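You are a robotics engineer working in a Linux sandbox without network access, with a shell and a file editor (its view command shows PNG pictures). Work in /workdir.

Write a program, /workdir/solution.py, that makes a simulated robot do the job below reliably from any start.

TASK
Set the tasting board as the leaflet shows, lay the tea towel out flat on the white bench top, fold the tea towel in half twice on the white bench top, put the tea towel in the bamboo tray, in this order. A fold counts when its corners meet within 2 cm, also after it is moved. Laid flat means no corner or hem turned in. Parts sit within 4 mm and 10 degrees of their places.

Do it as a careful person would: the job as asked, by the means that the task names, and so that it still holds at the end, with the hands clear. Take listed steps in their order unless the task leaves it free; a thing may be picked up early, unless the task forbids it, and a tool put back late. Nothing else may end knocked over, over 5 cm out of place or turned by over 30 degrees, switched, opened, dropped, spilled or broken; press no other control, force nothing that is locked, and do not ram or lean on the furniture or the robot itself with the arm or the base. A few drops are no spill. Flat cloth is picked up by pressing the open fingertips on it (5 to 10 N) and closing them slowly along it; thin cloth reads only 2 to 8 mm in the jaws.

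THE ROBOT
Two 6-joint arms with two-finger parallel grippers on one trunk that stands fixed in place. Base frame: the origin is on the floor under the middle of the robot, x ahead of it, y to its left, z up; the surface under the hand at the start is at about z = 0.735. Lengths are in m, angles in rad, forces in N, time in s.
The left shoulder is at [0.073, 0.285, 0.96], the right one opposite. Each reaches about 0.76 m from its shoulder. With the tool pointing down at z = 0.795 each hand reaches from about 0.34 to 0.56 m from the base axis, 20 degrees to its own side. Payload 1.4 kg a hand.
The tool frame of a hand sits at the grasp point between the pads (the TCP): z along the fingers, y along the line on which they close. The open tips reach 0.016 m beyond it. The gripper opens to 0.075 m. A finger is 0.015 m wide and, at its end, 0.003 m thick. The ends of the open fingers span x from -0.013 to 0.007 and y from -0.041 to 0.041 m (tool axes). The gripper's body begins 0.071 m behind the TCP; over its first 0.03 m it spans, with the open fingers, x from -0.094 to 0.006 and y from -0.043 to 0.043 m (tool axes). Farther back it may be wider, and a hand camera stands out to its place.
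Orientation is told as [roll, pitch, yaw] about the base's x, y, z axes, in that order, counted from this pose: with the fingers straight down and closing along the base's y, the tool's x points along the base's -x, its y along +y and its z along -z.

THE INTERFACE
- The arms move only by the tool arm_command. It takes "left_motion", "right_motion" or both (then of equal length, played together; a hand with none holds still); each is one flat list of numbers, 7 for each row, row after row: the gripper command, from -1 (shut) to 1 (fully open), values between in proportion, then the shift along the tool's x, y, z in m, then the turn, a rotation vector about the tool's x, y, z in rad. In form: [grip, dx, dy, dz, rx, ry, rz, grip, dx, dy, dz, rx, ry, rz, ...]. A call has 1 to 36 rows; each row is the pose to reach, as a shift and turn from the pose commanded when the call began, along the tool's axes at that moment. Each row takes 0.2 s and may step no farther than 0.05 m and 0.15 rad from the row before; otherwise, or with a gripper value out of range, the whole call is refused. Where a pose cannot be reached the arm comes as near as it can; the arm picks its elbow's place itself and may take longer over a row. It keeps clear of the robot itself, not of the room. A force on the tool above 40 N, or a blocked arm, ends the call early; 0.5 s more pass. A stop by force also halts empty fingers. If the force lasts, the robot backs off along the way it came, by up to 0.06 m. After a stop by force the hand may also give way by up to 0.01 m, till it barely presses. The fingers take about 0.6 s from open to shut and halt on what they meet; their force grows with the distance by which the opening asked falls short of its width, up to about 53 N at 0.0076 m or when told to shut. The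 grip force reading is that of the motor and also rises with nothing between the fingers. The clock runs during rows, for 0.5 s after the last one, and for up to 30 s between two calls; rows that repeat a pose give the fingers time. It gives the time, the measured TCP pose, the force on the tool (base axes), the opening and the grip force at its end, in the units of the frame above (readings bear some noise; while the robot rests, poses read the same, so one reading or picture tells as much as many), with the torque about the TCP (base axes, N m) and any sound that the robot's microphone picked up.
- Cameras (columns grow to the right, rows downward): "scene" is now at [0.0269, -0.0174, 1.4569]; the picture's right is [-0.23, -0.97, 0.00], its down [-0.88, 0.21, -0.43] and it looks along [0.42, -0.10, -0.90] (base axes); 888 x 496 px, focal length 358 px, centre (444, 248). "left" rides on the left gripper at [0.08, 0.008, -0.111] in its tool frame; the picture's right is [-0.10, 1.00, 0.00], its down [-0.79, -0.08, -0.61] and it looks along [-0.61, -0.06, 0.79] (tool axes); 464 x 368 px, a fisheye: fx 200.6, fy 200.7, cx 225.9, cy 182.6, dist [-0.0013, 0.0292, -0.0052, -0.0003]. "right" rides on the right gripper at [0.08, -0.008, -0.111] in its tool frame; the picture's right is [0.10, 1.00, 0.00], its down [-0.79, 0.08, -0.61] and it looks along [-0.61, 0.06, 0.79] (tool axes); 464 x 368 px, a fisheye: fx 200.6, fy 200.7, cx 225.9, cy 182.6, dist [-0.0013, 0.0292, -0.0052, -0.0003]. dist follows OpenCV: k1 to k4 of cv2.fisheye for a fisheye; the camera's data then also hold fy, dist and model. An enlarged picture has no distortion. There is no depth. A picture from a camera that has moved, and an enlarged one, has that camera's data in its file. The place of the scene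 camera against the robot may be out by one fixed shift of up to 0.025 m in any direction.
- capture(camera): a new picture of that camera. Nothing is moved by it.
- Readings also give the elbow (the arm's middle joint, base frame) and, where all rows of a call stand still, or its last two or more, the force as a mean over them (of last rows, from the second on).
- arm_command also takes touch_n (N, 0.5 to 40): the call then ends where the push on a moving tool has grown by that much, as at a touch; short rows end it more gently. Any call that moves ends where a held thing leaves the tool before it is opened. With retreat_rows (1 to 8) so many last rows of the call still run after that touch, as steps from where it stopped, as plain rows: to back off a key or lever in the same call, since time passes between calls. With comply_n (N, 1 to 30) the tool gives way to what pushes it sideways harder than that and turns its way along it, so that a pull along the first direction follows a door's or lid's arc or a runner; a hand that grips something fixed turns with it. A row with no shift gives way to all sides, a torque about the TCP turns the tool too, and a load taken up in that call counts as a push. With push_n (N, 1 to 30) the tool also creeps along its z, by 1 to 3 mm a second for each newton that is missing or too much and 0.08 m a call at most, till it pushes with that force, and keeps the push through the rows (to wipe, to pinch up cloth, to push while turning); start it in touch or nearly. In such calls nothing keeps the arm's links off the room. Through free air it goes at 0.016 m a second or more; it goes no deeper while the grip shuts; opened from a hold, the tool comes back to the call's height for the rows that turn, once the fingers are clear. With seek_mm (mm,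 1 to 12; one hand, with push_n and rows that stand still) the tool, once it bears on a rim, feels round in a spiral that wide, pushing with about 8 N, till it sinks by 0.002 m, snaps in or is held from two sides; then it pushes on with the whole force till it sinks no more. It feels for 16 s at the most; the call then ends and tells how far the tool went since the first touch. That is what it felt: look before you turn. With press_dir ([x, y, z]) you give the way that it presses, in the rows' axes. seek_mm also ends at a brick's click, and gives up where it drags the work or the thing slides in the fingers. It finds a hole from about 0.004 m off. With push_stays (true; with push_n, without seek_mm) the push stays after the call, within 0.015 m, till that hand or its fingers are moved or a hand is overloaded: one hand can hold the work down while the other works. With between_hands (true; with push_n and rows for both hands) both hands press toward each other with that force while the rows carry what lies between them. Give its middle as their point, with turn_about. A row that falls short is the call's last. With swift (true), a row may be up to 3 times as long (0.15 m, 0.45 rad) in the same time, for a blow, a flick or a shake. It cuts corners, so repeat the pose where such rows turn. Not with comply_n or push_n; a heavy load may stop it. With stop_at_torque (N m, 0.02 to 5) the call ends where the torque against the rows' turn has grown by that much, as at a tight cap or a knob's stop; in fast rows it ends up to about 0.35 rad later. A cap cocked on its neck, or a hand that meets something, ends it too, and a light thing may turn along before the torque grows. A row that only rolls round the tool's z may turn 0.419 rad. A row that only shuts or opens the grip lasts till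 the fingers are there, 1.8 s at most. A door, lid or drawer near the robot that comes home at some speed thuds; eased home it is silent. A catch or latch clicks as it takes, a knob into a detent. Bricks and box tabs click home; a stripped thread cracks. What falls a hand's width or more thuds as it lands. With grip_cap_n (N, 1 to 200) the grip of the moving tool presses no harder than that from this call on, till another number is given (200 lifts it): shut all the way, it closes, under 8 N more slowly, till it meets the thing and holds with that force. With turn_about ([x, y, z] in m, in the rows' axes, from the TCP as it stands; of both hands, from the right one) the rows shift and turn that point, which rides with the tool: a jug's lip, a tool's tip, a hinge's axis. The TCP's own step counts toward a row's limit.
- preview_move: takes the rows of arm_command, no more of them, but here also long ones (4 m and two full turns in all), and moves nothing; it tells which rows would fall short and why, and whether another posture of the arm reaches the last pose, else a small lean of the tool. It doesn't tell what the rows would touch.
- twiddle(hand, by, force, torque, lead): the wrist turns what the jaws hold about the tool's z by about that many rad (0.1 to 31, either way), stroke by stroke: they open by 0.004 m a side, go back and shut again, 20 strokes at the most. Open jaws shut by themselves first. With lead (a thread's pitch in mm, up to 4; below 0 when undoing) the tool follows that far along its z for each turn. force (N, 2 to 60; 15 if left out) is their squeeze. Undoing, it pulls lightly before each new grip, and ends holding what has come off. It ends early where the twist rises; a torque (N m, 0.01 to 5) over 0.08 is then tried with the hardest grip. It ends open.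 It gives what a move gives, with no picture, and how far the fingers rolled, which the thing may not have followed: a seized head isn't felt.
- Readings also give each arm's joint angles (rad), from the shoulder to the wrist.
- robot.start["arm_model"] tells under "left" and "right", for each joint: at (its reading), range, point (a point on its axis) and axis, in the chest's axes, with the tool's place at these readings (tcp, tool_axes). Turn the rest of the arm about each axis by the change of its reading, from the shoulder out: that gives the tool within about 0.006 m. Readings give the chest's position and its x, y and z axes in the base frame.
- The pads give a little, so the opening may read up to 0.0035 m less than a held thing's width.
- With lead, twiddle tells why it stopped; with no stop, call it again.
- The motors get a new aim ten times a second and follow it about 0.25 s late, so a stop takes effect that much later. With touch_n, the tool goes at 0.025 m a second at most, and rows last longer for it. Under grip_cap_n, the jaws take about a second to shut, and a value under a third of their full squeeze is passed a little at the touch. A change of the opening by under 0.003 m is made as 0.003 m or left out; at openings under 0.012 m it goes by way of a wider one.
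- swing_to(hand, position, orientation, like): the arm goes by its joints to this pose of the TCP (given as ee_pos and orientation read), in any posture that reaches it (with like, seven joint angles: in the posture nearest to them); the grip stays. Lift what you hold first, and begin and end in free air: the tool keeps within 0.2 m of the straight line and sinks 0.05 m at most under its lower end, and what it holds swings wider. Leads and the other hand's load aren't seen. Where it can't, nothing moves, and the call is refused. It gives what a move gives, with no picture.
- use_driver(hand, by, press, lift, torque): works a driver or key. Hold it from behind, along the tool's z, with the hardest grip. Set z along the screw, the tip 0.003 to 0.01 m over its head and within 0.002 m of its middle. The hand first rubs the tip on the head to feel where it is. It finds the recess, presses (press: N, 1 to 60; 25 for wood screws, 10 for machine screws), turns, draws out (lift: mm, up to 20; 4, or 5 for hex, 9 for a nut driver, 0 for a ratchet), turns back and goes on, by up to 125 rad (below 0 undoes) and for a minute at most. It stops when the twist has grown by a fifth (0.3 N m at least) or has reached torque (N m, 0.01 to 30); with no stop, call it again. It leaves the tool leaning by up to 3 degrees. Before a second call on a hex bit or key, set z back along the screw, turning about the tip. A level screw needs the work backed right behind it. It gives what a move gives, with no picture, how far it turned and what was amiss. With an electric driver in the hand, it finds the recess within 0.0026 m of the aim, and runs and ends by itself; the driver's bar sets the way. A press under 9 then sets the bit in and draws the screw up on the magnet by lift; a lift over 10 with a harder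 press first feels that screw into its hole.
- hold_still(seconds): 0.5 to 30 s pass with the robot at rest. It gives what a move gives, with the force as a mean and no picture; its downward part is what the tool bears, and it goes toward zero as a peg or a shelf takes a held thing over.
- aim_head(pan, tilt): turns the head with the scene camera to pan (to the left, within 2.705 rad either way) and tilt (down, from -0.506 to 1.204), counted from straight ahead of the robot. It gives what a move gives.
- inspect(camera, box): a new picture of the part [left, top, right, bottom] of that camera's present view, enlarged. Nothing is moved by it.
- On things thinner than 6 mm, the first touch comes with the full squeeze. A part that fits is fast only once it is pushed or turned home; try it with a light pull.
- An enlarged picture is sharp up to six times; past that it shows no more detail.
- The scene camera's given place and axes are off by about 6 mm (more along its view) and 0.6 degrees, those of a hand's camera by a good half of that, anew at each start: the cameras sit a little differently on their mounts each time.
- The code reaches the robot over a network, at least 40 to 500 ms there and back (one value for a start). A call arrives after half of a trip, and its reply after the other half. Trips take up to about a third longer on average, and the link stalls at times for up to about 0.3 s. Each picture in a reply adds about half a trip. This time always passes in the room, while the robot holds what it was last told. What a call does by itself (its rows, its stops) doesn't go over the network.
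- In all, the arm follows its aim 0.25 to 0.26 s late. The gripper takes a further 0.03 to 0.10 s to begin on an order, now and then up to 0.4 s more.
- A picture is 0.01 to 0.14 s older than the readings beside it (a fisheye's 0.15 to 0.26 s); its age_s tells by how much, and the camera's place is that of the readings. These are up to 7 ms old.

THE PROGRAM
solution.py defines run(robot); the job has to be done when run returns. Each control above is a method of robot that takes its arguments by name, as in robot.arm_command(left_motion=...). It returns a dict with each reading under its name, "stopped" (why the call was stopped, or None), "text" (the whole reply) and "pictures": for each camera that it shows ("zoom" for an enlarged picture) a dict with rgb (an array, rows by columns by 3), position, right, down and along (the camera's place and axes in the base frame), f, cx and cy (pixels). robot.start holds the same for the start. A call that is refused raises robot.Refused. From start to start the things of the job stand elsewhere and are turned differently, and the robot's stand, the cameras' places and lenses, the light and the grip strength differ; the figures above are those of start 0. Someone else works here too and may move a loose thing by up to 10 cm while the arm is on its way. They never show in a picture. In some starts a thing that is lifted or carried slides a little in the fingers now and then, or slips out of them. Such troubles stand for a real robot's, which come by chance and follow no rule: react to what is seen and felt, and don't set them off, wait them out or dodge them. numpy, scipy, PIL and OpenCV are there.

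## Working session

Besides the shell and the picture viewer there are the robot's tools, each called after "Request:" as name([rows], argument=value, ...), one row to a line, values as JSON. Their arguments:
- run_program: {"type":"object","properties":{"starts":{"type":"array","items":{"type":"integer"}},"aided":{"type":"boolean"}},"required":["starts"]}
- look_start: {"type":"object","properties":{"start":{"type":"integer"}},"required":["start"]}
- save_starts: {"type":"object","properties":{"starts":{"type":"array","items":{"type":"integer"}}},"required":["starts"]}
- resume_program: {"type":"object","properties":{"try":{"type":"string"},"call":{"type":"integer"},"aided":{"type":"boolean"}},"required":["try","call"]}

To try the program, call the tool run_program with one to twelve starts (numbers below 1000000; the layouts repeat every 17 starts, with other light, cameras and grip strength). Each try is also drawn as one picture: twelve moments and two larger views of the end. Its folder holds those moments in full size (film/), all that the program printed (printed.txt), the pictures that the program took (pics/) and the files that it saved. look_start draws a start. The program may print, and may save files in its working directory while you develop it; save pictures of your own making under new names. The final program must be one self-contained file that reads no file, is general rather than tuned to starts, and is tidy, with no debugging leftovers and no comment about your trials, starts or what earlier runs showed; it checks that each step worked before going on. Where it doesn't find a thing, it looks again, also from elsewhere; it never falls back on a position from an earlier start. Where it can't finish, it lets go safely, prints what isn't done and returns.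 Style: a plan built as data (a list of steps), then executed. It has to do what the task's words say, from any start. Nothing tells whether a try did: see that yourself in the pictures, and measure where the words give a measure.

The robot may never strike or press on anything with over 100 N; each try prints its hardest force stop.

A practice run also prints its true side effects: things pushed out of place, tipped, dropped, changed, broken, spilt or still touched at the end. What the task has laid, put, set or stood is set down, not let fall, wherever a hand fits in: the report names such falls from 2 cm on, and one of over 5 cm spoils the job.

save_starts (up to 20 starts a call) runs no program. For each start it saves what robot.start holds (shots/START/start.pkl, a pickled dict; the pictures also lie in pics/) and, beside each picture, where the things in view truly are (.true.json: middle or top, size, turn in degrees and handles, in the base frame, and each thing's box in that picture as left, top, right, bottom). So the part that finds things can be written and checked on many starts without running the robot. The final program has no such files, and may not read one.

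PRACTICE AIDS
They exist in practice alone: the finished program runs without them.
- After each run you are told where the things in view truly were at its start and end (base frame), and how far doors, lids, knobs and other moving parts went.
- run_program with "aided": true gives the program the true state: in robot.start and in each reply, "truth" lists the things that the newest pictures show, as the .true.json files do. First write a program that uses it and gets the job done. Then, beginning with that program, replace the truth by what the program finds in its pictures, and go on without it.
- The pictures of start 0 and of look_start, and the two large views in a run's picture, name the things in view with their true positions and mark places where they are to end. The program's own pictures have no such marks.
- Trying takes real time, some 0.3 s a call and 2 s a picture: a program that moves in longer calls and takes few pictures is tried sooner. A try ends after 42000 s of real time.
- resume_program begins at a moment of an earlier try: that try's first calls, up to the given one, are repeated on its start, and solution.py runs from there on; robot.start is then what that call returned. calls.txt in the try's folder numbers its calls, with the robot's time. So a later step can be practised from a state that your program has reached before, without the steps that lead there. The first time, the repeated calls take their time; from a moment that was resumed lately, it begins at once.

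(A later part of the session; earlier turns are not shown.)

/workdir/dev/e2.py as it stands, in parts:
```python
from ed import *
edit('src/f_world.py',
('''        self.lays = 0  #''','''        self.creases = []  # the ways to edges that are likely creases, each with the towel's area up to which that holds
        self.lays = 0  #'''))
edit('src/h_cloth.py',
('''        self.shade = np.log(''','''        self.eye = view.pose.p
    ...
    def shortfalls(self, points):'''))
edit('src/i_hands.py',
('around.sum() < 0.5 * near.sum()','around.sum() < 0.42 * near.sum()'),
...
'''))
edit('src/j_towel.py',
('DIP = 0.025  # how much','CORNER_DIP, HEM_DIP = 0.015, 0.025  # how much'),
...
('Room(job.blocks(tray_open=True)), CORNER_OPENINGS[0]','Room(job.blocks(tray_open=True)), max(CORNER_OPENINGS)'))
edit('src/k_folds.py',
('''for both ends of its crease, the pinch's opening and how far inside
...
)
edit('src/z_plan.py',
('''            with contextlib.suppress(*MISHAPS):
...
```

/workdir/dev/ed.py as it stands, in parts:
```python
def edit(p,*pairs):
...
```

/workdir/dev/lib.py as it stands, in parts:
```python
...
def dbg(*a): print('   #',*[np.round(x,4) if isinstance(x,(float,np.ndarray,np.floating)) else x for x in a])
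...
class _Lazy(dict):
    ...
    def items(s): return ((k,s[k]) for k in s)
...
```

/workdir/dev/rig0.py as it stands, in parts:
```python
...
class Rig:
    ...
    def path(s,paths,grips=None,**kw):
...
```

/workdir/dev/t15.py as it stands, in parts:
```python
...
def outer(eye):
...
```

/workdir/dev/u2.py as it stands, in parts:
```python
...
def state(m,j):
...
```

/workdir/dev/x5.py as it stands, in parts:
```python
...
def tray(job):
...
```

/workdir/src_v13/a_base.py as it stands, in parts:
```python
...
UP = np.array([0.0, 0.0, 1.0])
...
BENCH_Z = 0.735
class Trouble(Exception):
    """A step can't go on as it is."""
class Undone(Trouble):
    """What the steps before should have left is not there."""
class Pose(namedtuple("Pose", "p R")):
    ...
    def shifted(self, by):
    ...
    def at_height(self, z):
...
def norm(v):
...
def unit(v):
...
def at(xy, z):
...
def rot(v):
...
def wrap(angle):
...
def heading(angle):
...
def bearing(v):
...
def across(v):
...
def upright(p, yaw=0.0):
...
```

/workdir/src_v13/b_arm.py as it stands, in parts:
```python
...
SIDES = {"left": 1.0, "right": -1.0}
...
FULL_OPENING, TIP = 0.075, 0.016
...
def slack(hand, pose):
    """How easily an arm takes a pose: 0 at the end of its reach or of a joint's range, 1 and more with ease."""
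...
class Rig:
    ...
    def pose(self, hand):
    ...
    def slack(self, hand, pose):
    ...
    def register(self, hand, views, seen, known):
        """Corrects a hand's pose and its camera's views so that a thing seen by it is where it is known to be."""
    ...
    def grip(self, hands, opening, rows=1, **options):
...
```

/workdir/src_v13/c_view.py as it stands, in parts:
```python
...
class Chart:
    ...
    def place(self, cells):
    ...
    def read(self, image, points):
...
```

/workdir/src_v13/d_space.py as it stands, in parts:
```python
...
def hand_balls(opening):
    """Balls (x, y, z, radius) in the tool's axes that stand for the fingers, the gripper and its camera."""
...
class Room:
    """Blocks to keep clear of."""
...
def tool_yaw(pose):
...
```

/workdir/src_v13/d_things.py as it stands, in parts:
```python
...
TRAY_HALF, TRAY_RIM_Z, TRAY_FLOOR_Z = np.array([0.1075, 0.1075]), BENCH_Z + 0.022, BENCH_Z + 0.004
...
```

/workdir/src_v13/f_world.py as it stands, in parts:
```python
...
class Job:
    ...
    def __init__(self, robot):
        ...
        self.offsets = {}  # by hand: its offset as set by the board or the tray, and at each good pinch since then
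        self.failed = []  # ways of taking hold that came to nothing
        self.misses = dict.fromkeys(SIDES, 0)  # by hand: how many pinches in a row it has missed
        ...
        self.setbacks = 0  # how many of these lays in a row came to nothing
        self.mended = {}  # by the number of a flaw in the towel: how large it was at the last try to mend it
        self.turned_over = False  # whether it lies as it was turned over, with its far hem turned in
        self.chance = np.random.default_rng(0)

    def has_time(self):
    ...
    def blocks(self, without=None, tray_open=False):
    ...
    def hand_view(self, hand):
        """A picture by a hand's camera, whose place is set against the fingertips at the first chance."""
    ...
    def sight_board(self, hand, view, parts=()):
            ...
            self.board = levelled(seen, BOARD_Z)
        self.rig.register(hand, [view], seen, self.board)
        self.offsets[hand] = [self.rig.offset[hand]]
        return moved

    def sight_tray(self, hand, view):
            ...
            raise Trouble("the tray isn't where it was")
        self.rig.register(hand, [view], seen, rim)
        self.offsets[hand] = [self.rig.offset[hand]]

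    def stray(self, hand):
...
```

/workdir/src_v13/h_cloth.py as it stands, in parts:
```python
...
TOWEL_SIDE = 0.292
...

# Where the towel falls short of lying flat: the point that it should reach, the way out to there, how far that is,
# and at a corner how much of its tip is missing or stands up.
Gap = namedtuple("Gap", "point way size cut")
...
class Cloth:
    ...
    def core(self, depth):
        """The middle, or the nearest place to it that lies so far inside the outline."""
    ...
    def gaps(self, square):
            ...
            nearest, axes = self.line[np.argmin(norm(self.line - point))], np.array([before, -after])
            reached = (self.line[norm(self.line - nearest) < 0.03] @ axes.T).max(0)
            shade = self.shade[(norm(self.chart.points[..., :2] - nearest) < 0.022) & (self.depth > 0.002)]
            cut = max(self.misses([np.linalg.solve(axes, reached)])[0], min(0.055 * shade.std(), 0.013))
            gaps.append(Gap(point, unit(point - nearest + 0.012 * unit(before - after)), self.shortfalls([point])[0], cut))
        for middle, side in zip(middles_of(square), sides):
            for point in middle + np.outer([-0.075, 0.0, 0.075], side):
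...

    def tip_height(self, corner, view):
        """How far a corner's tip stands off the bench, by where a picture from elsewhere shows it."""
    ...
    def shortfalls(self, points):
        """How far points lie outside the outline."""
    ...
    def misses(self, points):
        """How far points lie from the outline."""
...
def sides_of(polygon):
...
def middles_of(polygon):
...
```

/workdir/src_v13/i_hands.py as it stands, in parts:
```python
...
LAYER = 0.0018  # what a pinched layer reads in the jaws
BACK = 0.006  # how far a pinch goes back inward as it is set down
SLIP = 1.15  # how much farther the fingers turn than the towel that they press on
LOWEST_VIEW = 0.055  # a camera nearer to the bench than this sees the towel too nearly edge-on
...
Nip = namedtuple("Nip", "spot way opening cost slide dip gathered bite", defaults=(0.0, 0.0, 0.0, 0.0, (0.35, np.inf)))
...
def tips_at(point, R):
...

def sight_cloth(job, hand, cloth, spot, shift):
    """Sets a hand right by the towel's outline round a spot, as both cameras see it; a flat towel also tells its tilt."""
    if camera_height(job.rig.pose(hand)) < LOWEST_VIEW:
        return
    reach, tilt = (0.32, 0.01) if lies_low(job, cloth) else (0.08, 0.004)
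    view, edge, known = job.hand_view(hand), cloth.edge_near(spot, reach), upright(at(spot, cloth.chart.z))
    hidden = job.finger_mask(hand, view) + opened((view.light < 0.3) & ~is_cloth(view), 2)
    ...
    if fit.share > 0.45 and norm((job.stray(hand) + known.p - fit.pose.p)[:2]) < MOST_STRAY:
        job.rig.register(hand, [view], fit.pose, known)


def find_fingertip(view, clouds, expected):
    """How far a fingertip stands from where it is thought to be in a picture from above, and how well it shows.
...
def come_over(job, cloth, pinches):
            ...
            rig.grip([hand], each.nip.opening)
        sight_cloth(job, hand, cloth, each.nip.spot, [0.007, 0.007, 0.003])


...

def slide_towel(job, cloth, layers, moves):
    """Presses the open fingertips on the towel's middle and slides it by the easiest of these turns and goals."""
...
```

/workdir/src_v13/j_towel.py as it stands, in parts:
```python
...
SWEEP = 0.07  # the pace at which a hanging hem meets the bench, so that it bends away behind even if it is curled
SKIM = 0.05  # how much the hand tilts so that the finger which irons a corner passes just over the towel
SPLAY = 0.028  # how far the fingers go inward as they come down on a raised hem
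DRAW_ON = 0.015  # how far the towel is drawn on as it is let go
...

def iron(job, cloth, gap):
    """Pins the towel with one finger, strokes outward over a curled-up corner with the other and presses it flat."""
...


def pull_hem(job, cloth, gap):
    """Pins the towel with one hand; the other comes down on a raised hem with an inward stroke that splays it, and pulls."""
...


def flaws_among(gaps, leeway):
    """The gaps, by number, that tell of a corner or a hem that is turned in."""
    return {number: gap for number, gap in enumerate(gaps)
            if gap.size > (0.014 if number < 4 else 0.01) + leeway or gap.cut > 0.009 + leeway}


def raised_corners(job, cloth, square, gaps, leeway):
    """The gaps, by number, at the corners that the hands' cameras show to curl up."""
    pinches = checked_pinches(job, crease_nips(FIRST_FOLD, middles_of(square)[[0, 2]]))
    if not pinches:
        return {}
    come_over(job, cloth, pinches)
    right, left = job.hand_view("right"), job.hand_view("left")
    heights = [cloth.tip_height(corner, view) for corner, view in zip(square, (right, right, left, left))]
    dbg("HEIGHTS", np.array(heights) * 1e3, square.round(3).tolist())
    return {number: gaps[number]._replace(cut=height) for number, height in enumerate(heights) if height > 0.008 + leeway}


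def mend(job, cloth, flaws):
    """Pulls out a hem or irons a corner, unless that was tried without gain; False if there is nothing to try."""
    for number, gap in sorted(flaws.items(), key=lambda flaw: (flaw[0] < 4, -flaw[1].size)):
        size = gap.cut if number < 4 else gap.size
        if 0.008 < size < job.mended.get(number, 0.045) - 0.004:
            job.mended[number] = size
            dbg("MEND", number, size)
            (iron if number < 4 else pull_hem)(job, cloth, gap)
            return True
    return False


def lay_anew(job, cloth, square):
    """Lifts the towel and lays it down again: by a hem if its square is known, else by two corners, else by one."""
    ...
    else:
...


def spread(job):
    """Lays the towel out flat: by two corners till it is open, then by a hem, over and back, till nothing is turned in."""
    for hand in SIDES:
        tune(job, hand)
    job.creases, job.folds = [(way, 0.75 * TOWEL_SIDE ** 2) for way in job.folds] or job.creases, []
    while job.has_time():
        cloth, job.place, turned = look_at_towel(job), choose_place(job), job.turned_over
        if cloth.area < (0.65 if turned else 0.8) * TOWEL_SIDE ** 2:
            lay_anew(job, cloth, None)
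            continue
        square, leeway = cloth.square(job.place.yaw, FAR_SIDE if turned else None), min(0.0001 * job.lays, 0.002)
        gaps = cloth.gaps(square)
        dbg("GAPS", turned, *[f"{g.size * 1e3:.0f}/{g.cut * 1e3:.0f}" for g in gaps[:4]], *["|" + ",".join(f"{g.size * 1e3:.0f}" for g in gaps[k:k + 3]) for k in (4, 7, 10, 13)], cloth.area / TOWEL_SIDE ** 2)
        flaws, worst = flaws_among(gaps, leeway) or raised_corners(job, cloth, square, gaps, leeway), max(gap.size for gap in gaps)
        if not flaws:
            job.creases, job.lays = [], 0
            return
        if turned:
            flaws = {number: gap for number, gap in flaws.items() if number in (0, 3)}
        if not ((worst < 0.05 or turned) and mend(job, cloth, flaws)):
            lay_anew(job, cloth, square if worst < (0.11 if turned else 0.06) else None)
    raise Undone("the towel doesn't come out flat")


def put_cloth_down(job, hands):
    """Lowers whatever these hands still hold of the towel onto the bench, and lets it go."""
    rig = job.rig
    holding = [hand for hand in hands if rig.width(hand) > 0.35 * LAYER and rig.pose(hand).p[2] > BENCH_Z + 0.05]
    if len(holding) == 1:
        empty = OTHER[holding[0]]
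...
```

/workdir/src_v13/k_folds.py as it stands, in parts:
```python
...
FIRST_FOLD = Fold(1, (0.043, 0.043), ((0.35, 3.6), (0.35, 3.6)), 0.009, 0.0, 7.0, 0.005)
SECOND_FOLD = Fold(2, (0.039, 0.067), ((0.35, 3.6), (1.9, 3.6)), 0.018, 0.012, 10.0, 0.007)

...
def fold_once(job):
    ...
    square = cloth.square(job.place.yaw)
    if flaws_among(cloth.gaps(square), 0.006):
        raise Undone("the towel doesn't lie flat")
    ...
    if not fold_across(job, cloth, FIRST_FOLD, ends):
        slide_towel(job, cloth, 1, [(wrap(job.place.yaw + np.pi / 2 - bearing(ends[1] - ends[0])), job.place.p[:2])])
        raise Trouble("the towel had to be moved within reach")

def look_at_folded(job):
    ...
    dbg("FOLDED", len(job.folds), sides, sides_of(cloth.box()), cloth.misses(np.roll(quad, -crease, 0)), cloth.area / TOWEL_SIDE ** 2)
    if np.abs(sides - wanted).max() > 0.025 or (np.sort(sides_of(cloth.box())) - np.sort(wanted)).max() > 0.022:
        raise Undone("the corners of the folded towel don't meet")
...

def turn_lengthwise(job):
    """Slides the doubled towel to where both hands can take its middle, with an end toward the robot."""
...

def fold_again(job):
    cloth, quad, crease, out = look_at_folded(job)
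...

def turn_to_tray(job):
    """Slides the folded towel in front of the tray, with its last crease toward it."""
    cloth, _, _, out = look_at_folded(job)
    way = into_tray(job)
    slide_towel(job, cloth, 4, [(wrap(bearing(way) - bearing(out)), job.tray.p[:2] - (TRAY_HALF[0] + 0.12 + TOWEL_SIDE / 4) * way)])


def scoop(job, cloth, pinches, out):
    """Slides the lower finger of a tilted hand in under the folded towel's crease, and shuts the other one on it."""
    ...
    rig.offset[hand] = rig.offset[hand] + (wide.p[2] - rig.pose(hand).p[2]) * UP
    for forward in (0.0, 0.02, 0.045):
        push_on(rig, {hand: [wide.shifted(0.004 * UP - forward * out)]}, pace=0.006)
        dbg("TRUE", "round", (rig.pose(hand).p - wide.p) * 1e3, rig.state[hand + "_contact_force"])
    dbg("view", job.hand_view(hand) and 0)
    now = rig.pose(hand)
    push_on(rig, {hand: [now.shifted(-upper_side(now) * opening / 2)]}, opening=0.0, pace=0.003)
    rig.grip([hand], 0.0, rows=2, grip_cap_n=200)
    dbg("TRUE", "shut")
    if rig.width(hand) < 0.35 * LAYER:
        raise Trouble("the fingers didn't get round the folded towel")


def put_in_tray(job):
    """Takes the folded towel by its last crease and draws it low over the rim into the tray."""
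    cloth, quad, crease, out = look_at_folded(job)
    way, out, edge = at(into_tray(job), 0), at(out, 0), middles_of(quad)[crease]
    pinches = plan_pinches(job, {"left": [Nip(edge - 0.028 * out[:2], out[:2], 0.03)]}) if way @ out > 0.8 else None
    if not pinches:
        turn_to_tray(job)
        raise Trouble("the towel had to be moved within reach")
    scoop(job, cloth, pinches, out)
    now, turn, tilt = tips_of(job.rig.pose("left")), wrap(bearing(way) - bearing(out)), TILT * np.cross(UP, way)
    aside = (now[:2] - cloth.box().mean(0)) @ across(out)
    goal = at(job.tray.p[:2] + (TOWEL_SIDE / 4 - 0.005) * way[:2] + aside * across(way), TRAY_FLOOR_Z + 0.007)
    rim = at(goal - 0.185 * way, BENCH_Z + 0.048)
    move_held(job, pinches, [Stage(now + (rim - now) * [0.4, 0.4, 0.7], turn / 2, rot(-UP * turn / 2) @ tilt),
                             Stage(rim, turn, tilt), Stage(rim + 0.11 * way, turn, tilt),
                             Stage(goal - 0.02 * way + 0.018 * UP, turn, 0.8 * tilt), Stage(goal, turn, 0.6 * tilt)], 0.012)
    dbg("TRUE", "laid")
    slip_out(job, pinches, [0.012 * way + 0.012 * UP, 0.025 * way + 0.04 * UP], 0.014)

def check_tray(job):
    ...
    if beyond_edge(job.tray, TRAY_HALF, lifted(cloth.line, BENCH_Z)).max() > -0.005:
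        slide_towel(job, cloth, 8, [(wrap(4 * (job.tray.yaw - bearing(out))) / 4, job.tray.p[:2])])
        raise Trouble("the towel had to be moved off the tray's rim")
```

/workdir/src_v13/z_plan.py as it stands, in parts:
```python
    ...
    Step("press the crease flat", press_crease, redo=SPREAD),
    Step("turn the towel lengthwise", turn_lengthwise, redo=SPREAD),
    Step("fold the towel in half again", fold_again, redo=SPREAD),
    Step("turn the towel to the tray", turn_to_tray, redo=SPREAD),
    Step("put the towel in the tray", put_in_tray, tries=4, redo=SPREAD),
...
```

```bash
cd /workdir; cp -r src src_v14; cat dev/ed.py
python3 - <<'EOF'
import sys; sys.path.insert(0,'dev')
from ed import *
edit('src/f_world.py',
('''        self.failed = []  # ways of''','''        self.twists = {}  # by hand: its twist as set by the board or the tray, and by each sight of the flat towel since
        self.failed = []  # ways of'''),
('''        self.mended = {}  # by the number of a flaw in the towel: how large it was at the last try to mend it
''','''        self.mended = {}  # by the number of a flaw in the towel: how large it was at each try to mend it
        self.curled_end = 1.0  # 1 if the flat towel's far right corner stood higher than the far left one, else -1
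'''),
('''        self.rig.register(hand, [view], seen, self.board)
        self.offsets[hand] = [self.rig.offset[hand]]
''','''        self.rig.register(hand, [view], seen, self.board)
        self.offsets[hand], self.twists[hand] = [self.rig.offset[hand]], [self.rig.twist[hand]]
'''),
('''        self.rig.register(hand, [view], seen, rim)
        self.offsets[hand] = [self.rig.offset[hand]]
''','''        self.rig.register(hand, [view], seen, rim)
        self.offsets[hand], self.twists[hand] = [self.rig.offset[hand]], [self.rig.twist[hand]]
'''))
edit('src/h_cloth.py',
('''# Where the towel falls short of lying flat: the point that it should reach, the way out to there, how far that is,
# and at a corner how much of its tip is missing or stands up.''','''# Where the towel falls short of lying flat: the point that it should reach, the way out to there, by how much it falls
# short of its square, and at a corner how much of its tip is missing.'''),
('''            reached = (self.line[norm(self.line - nearest) < 0.03] @ axes.T).max(0)
            shade = self.shade[(norm(self.chart.points[..., :2] - nearest) < 0.022) & (self.depth > 0.002)]
            cut = max(self.misses([np.linalg.solve(axes, reached)])[0], min(0.055 * shade.std(), 0.013))
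            gaps.append(Gap(point, unit(point - nearest + 0.012 * unit(before - after)), self.shortfalls([point])[0], cut))
''','''            tip = np.linalg.solve(axes, (self.line[norm(self.line - nearest) < 0.03] @ axes.T).max(0))
            way = unit(tip - nearest + 0.012 * unit(before - after))
            gaps.append(Gap(tip, way, self.shortfalls([point])[0], self.misses([tip])[0]))
'''))
edit('src/i_hands.py',
('SLIP = 1.15  #','SLIP = 1.05  #'),
('''def sight_cloth(job, hand, cloth, spot, shift):
    """Sets a hand right by the towel's outline round a spot, as both cameras see it; a flat towel also tells its tilt."""
    if camera_height(job.rig.pose(hand)) < LOWEST_VIEW:
        return
    reach, tilt = (0.32, 0.01) if lies_low(job, cloth) else (0.08, 0.004)
''','''def sight_cloth(job, hand, cloth, spot, shift, tilt=0.0):
    """Sets a hand right by the towel's outline round a spot, as both cameras see it; a flat towel also tells its tilt."""
    if camera_height(job.rig.pose(hand)) < LOWEST_VIEW:
        return
    reach, tilt = (0.32, tilt) if lies_low(job, cloth) else (0.08, 0.0)
'''),
('''        job.rig.register(hand, [view], fit.pose, known)
''','''        job.rig.register(hand, [view], fit.pose, known)
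        job.twists[hand] += [job.rig.twist[hand]] * (tilt > 0)
        job.rig.twist[hand] = np.median(job.twists[hand], 0)
'''),
('''        sight_cloth(job, hand, cloth, each.nip.spot, [0.007, 0.007, 0.003])
''','''        sight_cloth(job, hand, cloth, each.nip.spot, [0.007, 0.007, 0.003], 0.01)
'''))
s=open('src/i_hands.py').read(); s=s[:s.index('def slide_towel')]+'''def sliding_way(tool, middle, shift, turn):
    """The poses that shift a tool, then turn it about the towel's middle; both at once would tip it onto one finger."""
    shares = ((0.5, 0.0), (1.0, 0.0), (1.0, 0.25), (1.0, 0.5), (1.0, 0.75), (1.0, 1.0))
    return [upright(at(middle + moved * shift, 0), turned * SLIP * turn) @ tool.shifted(at(-middle, 0)) for moved, turned in shares]


def slide_towel(job, cloth, layers, turn, goal):
    """Presses the open fingertips on the towel's middle, slides that to a goal and turns it; or by half, if need be."""
    rig, room, balls, box = job.rig, Room(job.blocks(tray_open=True)), hand_balls(FULL_OPENING), cloth.box()
    middle, long = cloth.core(0.03), np.argmax(sides_of(box))
    nips = [Nip(middle, heading(bearing(box[long - 3] - box[long]) + angle), FULL_OPENING, 0.3 * abs(angle))
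            for angle in np.arange(-1, 3) * np.pi / 4]
    options = []
    for hand in SIDES:
        for each, share in itertools.product(pinch_options(job, room, hand, nips), (1.0, 0.5)):
            way = sliding_way(each.tool, middle, share * (goal - cloth.middle), share * turn)
            ease = min(min(rig.slack(hand, pose) / 0.6, room.gap(pose, balls) / 0.012) for pose in way)
            options.append((min(ease, 1.0) + each.ease + 3 * share if ease > 0 else -np.inf, hand, each, way, share * turn))
    ease, hand, each, way, turn = max(options, key=lambda option: option[0], default=[-np.inf] * 5)
    if ease == -np.inf:
        raise Trouble("the towel's middle is out of reach")
    dbg("slide", hand, ease, turn, middle, way[-1].p, tool_yaw(each.tool))
    press_on(job, cloth, {hand: each}, 7.0, 0.012, layers)
    for poses, force in ((way[:2], 6.0), (way[2:], 12.0)):
        push_on(rig, {hand: [pose.at_height(rig.pose(hand).p[2]) for pose in poses]}, pace=0.01, turn=0.08, press=force)
        dbg("TRUE", "slid", rig.state[hand + "_contact_force"], rig.state[hand + "_moment"])
    lift_off(job, [hand])
    job.folds, job.turned_over = [heading(bearing(way) + turn) for way in job.folds], False


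def step_finger(job, hand, level, way, dip, finger, opening):
    """Tilts a hand that presses on the towel by a dip from its level axes, then moves the outer (1) or inner (-1) finger."""
    rig, R = job.rig, rot(at(dip * across(way), 0)) @ level
    for width in (rig.opening[hand], opening):
        shift = at(finger * (width - rig.opening[hand]) / 2 * way, 0)
        push_on(rig, {hand: [tips_at(tips_of(rig.pose(hand)) + shift, R)]}, opening=width, pace=0.004, turn=0.05, press=9.0)
'''
open('src/i_hands.py','w').write(s)

s=open('src/j_towel.py').read()
a,b=s.index('def iron('),s.index('def pull_hem')
s=s[:a]+'''def iron(job, cloth, gap, layers=1):
    """Takes the curl out of a corner.

    One finger pins the towel while the other strokes out over the corner, in steps; at each it arches the cloth a little."""
    rig, wide, narrow = job.rig, 0.07, 0.013
    pin = max(0.06, 2.2 * gap.cut + 0.02)
    pinches = easiest_pinch(job, [Nip(gap.point - (pin - wide / 2) * way, way, wide, abs(angle), (wide - narrow) / 2, -SKIM)
                                  for angle in (-0.4, -0.2, 0.0, 0.2, 0.4) for way in [heading(bearing(gap.way) + angle)]])
    for hand, (ease, nip, tool) in (pinches or {}).items():
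        start = nip._replace(spot=nip.spot - nip.slide * nip.way, opening=narrow)
        press_on(job, cloth, {hand: Pinch(ease, start, when_shut(nip, tool))}, 7.0, 0.003, layers)
        level = rot(at(SKIM * across(nip.way), 0)) @ tool.R
        step_finger(job, hand, level, nip.way, -SKIM, 1, min(pin - 0.018, wide))
        dbg("TRUE", "stroked")
        step_finger(job, hand, level, nip.way, SKIM, -1, ARCH_SPANS[0])
        dbg("TRUE", "ironed", ARCH)
        for span in ARCH_SPANS:
            if span > rig.opening[hand]:
                step_finger(job, hand, level, nip.way, -1.5 * SKIM, 1, span)
            step_finger(job, hand, level, nip.way, 0.0, 1, span - ARCH)
            dbg("TRUE", "crimp", job.hand_view(hand) and 0)
        lift_off(job, [hand])


'''+s[b:]
a,b=s.index('def flaws_among'),s.index('def lay_anew')
s=s[:a]+'''def flaws_among(gaps, leeway):
    """By the number of a gap that tells of a corner or a hem that is turned in: how large the flaw is."""
    corners = {number: gap.cut for number, gap in enumerate(gaps[:4]) if gap.cut > 0.0085 + leeway / 4 or gap.size > 0.02 + leeway}
    return corners | {number: gap.size for number, gap in enumerate(gaps) if number >= 4 and gap.size > 0.01 + leeway}


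def corner_heights(job, cloth, square):
    """How high the hands' cameras show the corners' tips to stand."""
    pinches = checked_pinches(job, crease_nips(FIRST_FOLD, middles_of(square)[[0, 2]]))
    if not pinches:
        return np.zeros(4)
    come_over(job, cloth, pinches)
    right, left = job.hand_view("right"), job.hand_view("left")
    heights = np.array([cloth.tip_height(corner, view) for corner, view in zip(square, (right, right, left, left))])
    dbg("HEIGHTS", heights * 1e3, square.round(3).tolist())
    return heights


def mend(job, cloth, gaps, flaws, tries):
    """Pulls out a hem or irons a corner, so many times or while that gains; False if there is nothing to try."""
    for number, size in sorted(flaws.items(), key=lambda flaw: (flaw[0] < 4, -flaw[1])):
        before = job.mended.setdefault(number, [])
        if 0.008 < size < 0.042 and (len(before) < tries or size < min(before) - 0.004):
            before.append(size)
            dbg("MEND", number, size)
            (iron if number < 4 else pull_hem)(job, cloth, gaps[number])
            return True
    return False


'''+s[b:]
a,b=s.index('def spread('),s.index('def put_cloth_down')
s=s[:a]+'''def spread(job):
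    """Lays the towel out flat: by two corners till it is open, then by a hem, over and back, till nothing is turned in."""
    for hand in SIDES:
        tune(job, hand)
    job.creases, job.folds = [(way, 0.75 * TOWEL_SIDE ** 2) for way in job.folds] or job.creases, []
    while job.has_time():
        cloth, job.place, turned = look_at_towel(job), choose_place(job), job.turned_over
        if cloth.area < (0.65 if turned else 0.8) * TOWEL_SIDE ** 2:
            lay_anew(job, cloth, None)
            continue
        square, leeway = cloth.square(job.place.yaw, FAR_SIDE if turned else None), min(0.0002 * job.lays, 0.004)
        gaps = cloth.gaps(square)
        dbg("GAPS", turned, *[f"{g.size * 1e3:.0f}/{g.cut * 1e3:.0f}" for g in gaps[:4]], *["|" + ",".join(f"{g.size * 1e3:.0f}" for g in gaps[k:k + 3]) for k in (4, 7, 10, 13)], cloth.area / TOWEL_SIDE ** 2)
        flaws = {number: size for number, size in flaws_among(gaps, leeway).items() if number in (0, 3) or not turned}
        worst = max(gap.size for gap in gaps)
        if (worst < 0.05 or turned) and mend(job, cloth, gaps, flaws, 1):
            continue
        if not turned and not flaws_among(gaps, leeway + RIDGE):
            heights = corner_heights(job, cloth, square)
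            if mend(job, cloth, gaps, {number: height for number, height in enumerate(heights) if height > 0.009}, 2):
                continue
            if (heights < HIGHEST_TIPS + leeway).all():
                job.creases, job.lays, job.curled_end = [], 0, 1.0 if heights[1] > heights[2] else -1.0
                return
        lay_anew(job, cloth, square if worst < (0.11 if turned else 0.06) else None)
    raise Undone("the towel doesn't come out flat")


'''+s[b:]
open('src/j_towel.py','w').write(s)
edit('src/j_towel.py',
('''SKIM = 0.05  # how much the hand tilts so that the finger which irons a corner passes just over the towel
''','''SKIM = 0.06  # how much the hand tilts so that the finger which irons a corner passes just over the towel
ARCH_SPANS, ARCH = (0.024, 0.031, 0.038, 0.045), 0.0055  # the openings from which the fingers arch a corner, and by how much
RIDGE = 0.004  # how much more a hem may fall short once it has been pulled out as far as it goes
HIGHEST_TIPS = np.array([0.012, 0.018, 0.018, 0.012])  # a near corner that stands higher would hook under in the fold
'''))

s=open('src/k_folds.py').read()
a,b=s.index('def turn_lengthwise'),s.index('def fold_again')
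s=s[:a]+'''def iron_corners(job):
    """Irons the folded towel's loose corners, of which the topmost tend to curl up."""
    cloth, quad, _, _ = look_at_folded(job)
    gaps = cloth.gaps(quad)
    for number in np.argsort(quad @ sum(job.folds))[:3 - len(job.folds)]:
        gap = gaps[number]
        iron(job, cloth, gap._replace(point=gap.point - 0.003 * len(job.folds) * gap.way, cut=0.0), 2 * len(job.folds))


def slide_folded(job, facing, goal):
    """Slides the folded towel till its middle is near a goal and its last crease faces this heading."""
    for tries in range(4):
        cloth, _, _, out = look_at_folded(job)
        turn = wrap(facing - bearing(out))
        if abs(turn) < 0.1 + 0.1 * tries and norm(goal - cloth.middle) < 0.015 + 0.015 * tries:
            return
        slide_towel(job, cloth, 2 * len(job.folds), turn, goal)


def turn_lengthwise(job):
    """Slides the doubled towel to where both hands can take its middle; its more curled end is to come on top."""
    def ease(spot):
        offset, angle = spot
        middle, line = job.place([*offset, 0])[:2], heading(job.place.yaw + np.pi / 2 + angle)
        ends = middle + np.outer([-1, 1], job.curled_end * TOWEL_SIDE / 4 * line)
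        return ease_of(plan_pinches(job, crease_nips(SECOND_FOLD, ends))) - 2 * norm(offset) - 0.3 * abs(angle)

    offset, angle = max(itertools.product(itertools.product((-0.025, 0.0, 0.025), (-0.03, 0.0, 0.03)), (-0.3, 0.0, 0.3)), key=ease)
    dbg("lengthwise", offset, angle, job.curled_end)
    slide_folded(job, job.place.yaw + angle - job.curled_end * np.pi / 2, job.place([*offset, 0])[:2])


'''+s[b:]
a,b=s.index('def turn_to_tray'),s.index('def scoop')
s=s[:a]+'''def turn_to_tray(job):
    """Slides the folded towel in front of the tray, with its last crease toward it."""
    way = into_tray(job)
    slide_folded(job, bearing(way), job.tray.p[:2] - (TRAY_HALF[0] + 0.12 + TOWEL_SIDE / 4) * way)


'''+s[b:]
a,b=s.index('    for forward in (0.0, 0.02, 0.045):'),s.index('def put_in_tray')
s=s[:a]+'''    for forward in (0.0, 0.02, 0.045):
        push_on(rig, {hand: [wide.shifted(0.003 * UP - forward * out)]}, pace=0.006)
        dbg("TRUE", "round", (rig.pose(hand).p - wide.p) * 1e3, rig.state[hand + "_contact_force"])
    dbg("view", job.hand_view(hand) and 0)
    shut_on_crease(job, hand, opening)


def shut_on_crease(job, hand, opening):
    """Rocks a tilted hand till its upper finger pins all layers, and shuts the lower one toward it along the bench."""
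    rig, now = job.rig, job.rig.pose(hand)
    lower = -upper_side(now)
    out, tilt, rise = unit(lower[:2]), math.asin(-lower[2]), 2.5 * LAYER
    pin = at((tips_of(now) + opening / 2 * lower)[:2] - opening * out, BENCH_Z + 3.3 * LAYER)

    def pinning(width):
        dip = math.asin(rise / (width + 0.003))
        return tips_at(pin + at(width / 2 * out, -rise / 2), rot(at((dip - tilt) * across(out), 0)) @ now.R)

    push_on(rig, {hand: [pinning(opening).shifted(0.001 * UP)]}, turn=0.06, then_press=7.0)
    dbg("TRUE", "pinned", rig.state[hand + "_contact_force"], job.hand_view(hand) and 0)
    push_on(rig, {hand: [pinning(width) for width in np.linspace(opening, 0.014, 5)[1:]]}, opening=0.014, turn=0.04, press=7.0)
    dbg("TRUE", "wad", rig.state[hand + "_contact_force"], job.hand_view(hand) and 0)
    push_on(rig, {hand: [pinning(0.008)]}, opening=0.0, turn=0.05)
    rig.grip([hand], 0.0, rows=2, grip_cap_n=200)
    dbg("TRUE", "shut", job.hand_view(hand) and 0)
    if rig.width(hand) < 1.5 * LAYER:
        raise Trouble("the fingers didn't get round the folded towel")


'''+s[b:]
open('src/k_folds.py','w').write(s)
edit('src/k_folds.py',
('((0.35, 3.6), (1.9, 3.6)), 0.018','((0.35, 3.1), (1.9, 3.1)), 0.018'),
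('''    if flaws_among(cloth.gaps(square), 0.006):''','''    if flaws_among(cloth.gaps(square), 0.012):'''),
('''slide_towel(job, cloth, 1, [(wrap(job.place.yaw + np.pi / 2 - bearing(ends[1] - ends[0])), job.place.p[:2])])''','''slide_towel(job, cloth, 1, wrap(job.place.yaw + np.pi / 2 - bearing(ends[1] - ends[0])), job.place.p[:2])'''),
('''    if np.abs(sides - wanted).max() > 0.025 or (np.sort(sides_of(cloth.box())) - np.sort(wanted)).max() > 0.022:''','''    if np.abs(sides - wanted).max() > 0.04 or (np.sort(sides_of(cloth.box())) - np.sort(wanted)).max() > 0.022:'''),
('''sight_cloth(job, hand, cloth, each.nip.spot, [0.007, 0.007, 0.003])''','''sight_cloth(job, hand, cloth, each.nip.spot, [0.007, 0.007, 0.003])'''),
('''(TOWEL_SIDE / 4 - 0.005) * way[:2] + aside * across(way), TRAY_FLOOR_Z + 0.007)
    rim = at(goal - 0.185 * way, BENCH_Z + 0.048)''','''(TOWEL_SIDE / 4 - 0.028) * way[:2] + aside * across(way), TRAY_FLOOR_Z + 0.008)
    rim = at(goal - 0.165 * way, BENCH_Z + 0.048)'''),
('''[0.012 * way + 0.012 * UP, 0.025 * way + 0.04 * UP], 0.014)''','''[0.016 * way + 0.008 * UP, 0.032 * way + 0.04 * UP], 0.028)'''),
('''slide_towel(job, cloth, 8, [(wrap(4 * (job.tray.yaw - bearing(out))) / 4, job.tray.p[:2])])''','''slide_towel(job, cloth, 8, wrap(4 * (job.tray.yaw - bearing(out))) / 4, job.tray.p[:2])'''))
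edit('src/z_plan.py',
('''    Step("turn the towel lengthwise"''','''    Step("iron the corners", iron_corners, redo=SPREAD),
    Step("turn the towel lengthwise"'''),
('''    Step("turn the towel to the tray"''','''    Step("iron the top corner", iron_corners, redo=SPREAD),
    Step("turn the towel to the tray"'''))
EOF
cat dev/mock.py; cat dev/build.py
```

```text
def edit(p,*pairs):
    p='/workdir/'+p; s=open(p).read()
    for a,b in pairs:
        assert s.count(a)==1,(p,a[:60],s.count(a))
        s=s.replace(a,b)
    open(p,'w').write(s)
def cut(p,a,b,new=''):
    p='/workdir/'+p; s=open(p).read(); i=s.index(a); j=s.index(b,i) if b else len(s); open(p,'w').write(s[:i]+new+s[j:])
"""kinematic dry run of the towel steps on synthetic towels"""
import lib
from t16 import *
import json,time
exec(open('x2.py').read().split('class TimeUp')[0]); lib.V=V
exec(open('mockbot.py').read())
if __name__=='__main__':
    lib.dbg=lambda *a:None
    heap=synth(np.array([[0.36,-0.1],[0.5,-0.12],[0.53,0.02],[0.47,0.13],[0.35,0.1]]))
    for s in [int(a) for a in sys.argv[1:]]:
        rb,job=setup(s%17)
        if s%17==14: job.leaflet=None
        job.park(); job.place=P=choose_place(job); print(s,P.p[:2].round(2),end=' ')
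        h=TOWEL_SIDE/2; rect=lambda x0,x1,y0,y1:P(lifted([[x0,y0],[x1,y0],[x1,y1],[x0,y1]],0))[:,:2]
        def lay(c): job.park(); lay_out(job,c,choose_corners(job,c,0.048,0),INSET)
        def over(c,f=turn_over,d=INSET):
            job.park(); p=hem_pinches(job,c,c.square(P.yaw))
            if not p[0]: raise Trouble('no hem')
            f(job,c,*p)
        def strokes(c,near):
            sq=c.square(P.yaw,near); out=''
            for g in c.gaps(sq):
                if flaw(g)>1: job.park(); out+='y' if stroke(job,c,sq,g) else 'N'
            if 'N' in out: raise Trouble(out)
        def shake(c,cr,l): job.park(); job.creases=[(np.array(w),1) for w in cr]; shake_out(job,c,l)
        if os.environ.get('HEAP'):
            trial('heap',rb,lay,heap); trial('shake',rb,shake,heap,[],2); w=into_tray(job)
            for e in (1,-1):
                trial('shT',rb,shake,synth(job.tray.p[:2]+SQUARE@np.array([w,across(w)])*h/2),[w,e*across(w)],8)
                trial('shP',rb,shake,synth(rect(-h/2,h/2,-h/2,h/2)),[[-1,0],[0,e]],2)
        rb.verbose=len(sys.argv)==2; trial('over',rb,over,synth(rect(-h,h,-h,h))); trial('hemlay',rb,over,synth(rect(-h,h,-h,h)),lay_out,0.024); cl=P.p[0]-0.26-h
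        e=0.03; 0 and trial('ears',rb,strokes,synth(P(lifted([[-h,-h+e],[-h+e,-h],[h-e,-h],[h,-h+e],[h,h-e],[h-e,h],[-h+e,h],[-h,h-e]],0))[:,:2]),None)
        0 and trial('hem',rb,strokes,synth(rect(-h-min(cl,.05),h-.032-min(cl,.05),-h,h)),1)
        L={}; pl=choose_lay
        def spy(job,fold,p,w,way,turn,goals): L['p']=pl(job,fold,p,w,way,turn,goals); L['way']=way; L['pin']=p; return L['p']
        lib.choose_lay=spy; sl=slide_towel
        def spy2(job,c,l,m): L['goal']=m[0][1]; sl(job,c,l,m)
        lib.slide_towel=spy2
        def laid(w): way=L['way']; g=L['p'][-1].point+way*0.02; u=across(way[:2]); return synth(np.array([g[:2]-b*way[:2]+e*w*u for b,e in ((0,-1),(0,1),(h,1),(h,-1))]))
        def seq(*cs):
            it=iter(cs); lib.look_at_towel=lambda job,l=1:(job.park(),next(it)())[1]
        def show(): print(L['p'][-1].point[:2].round(2),*['%.2f'%x for x,_ in held_poses(job,rb.room,L['pin'],L['p'][-1]).values()],end=' ')
        if rb.verbose: lib.dbg=lambda *a:a[0] in('slide','crease pinches','lengthwise') and print('\n',*a)
        seq(lambda:synth(rect(-h,h,-h,h)),lambda:laid(h)); trial('f1',rb,fold_once,job)
        if job.folds:
            show(); c=laid(h); seq(lambda:c); trial('turn',rb,turn_lengthwise,job)
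            c=synth(L['goal']+SQUARE*[h/2,h]@np.array([job.folds[-1],across(job.folds[-1])])); seq(lambda:c,lambda:laid(h/2)); trial('f2',rb,fold_again,job)
        if len(job.folds)==2:
            show(); c=laid(h/2); seq(lambda:c); trial('turn',rb,turn_to_tray,job)
            w=into_tray(job); g=job.tray.p[:2]-(TRAY_HALF[0]+0.11+h/2)*w; c=synth(g+SQUARE@np.array([w,across(w)])*h/2); seq(lambda:c,lambda:c); trial('tray',rb,put_in_tray,job)
        lib.choose_lay=pl; print()
"""build.py [final | extra.py ...]: joins src/ into solution.py"""
import sys,glob,re
src='\n\n'.join(open(f).read() for f in sorted(glob.glob('/workdir/src/*.py')))
if sys.argv[1:]==['final']:
    src=re.sub(r'(?m)^ *(else:\n *)?dbg\(.*\n(?= *\S|\n)',lambda m:'',src) if False else src
    src=re.sub(r'(?m)^( *)else:\n\1    dbg\(.*\n(?!\1    )','',src)
    src=re.sub(r'(?m)^ *dbg\(.*\n','',src)
else:
    src+='\n\n'+open('/workdir/dev/hook.py').read()+''.join('\n\n'+open(f).read() for f in sys.argv[1:])
compile(src,'solution.py','exec')
open('/workdir/solution.py','w').write(src); print(len(src.splitlines()),'lines')

import ast as _ast, collections as _c
_t=_ast.parse(''.join(open(f).read()+'\n' for f in sorted(__import__('glob').glob('/workdir/src/*.py'))))
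_n=[x.name for x in _t.body if isinstance(x,(_ast.FunctionDef,_ast.ClassDef))]+[t.id for x in _t.body if isinstance(x,_ast.Assign) for T in x.targets for t in _ast.walk(T) if isinstance(t,_ast.Name)]
_d=[k for k,v in _c.Counter(_n).items() if v>1]
assert not _d,('DUPLICATE NAMES',_d)
```

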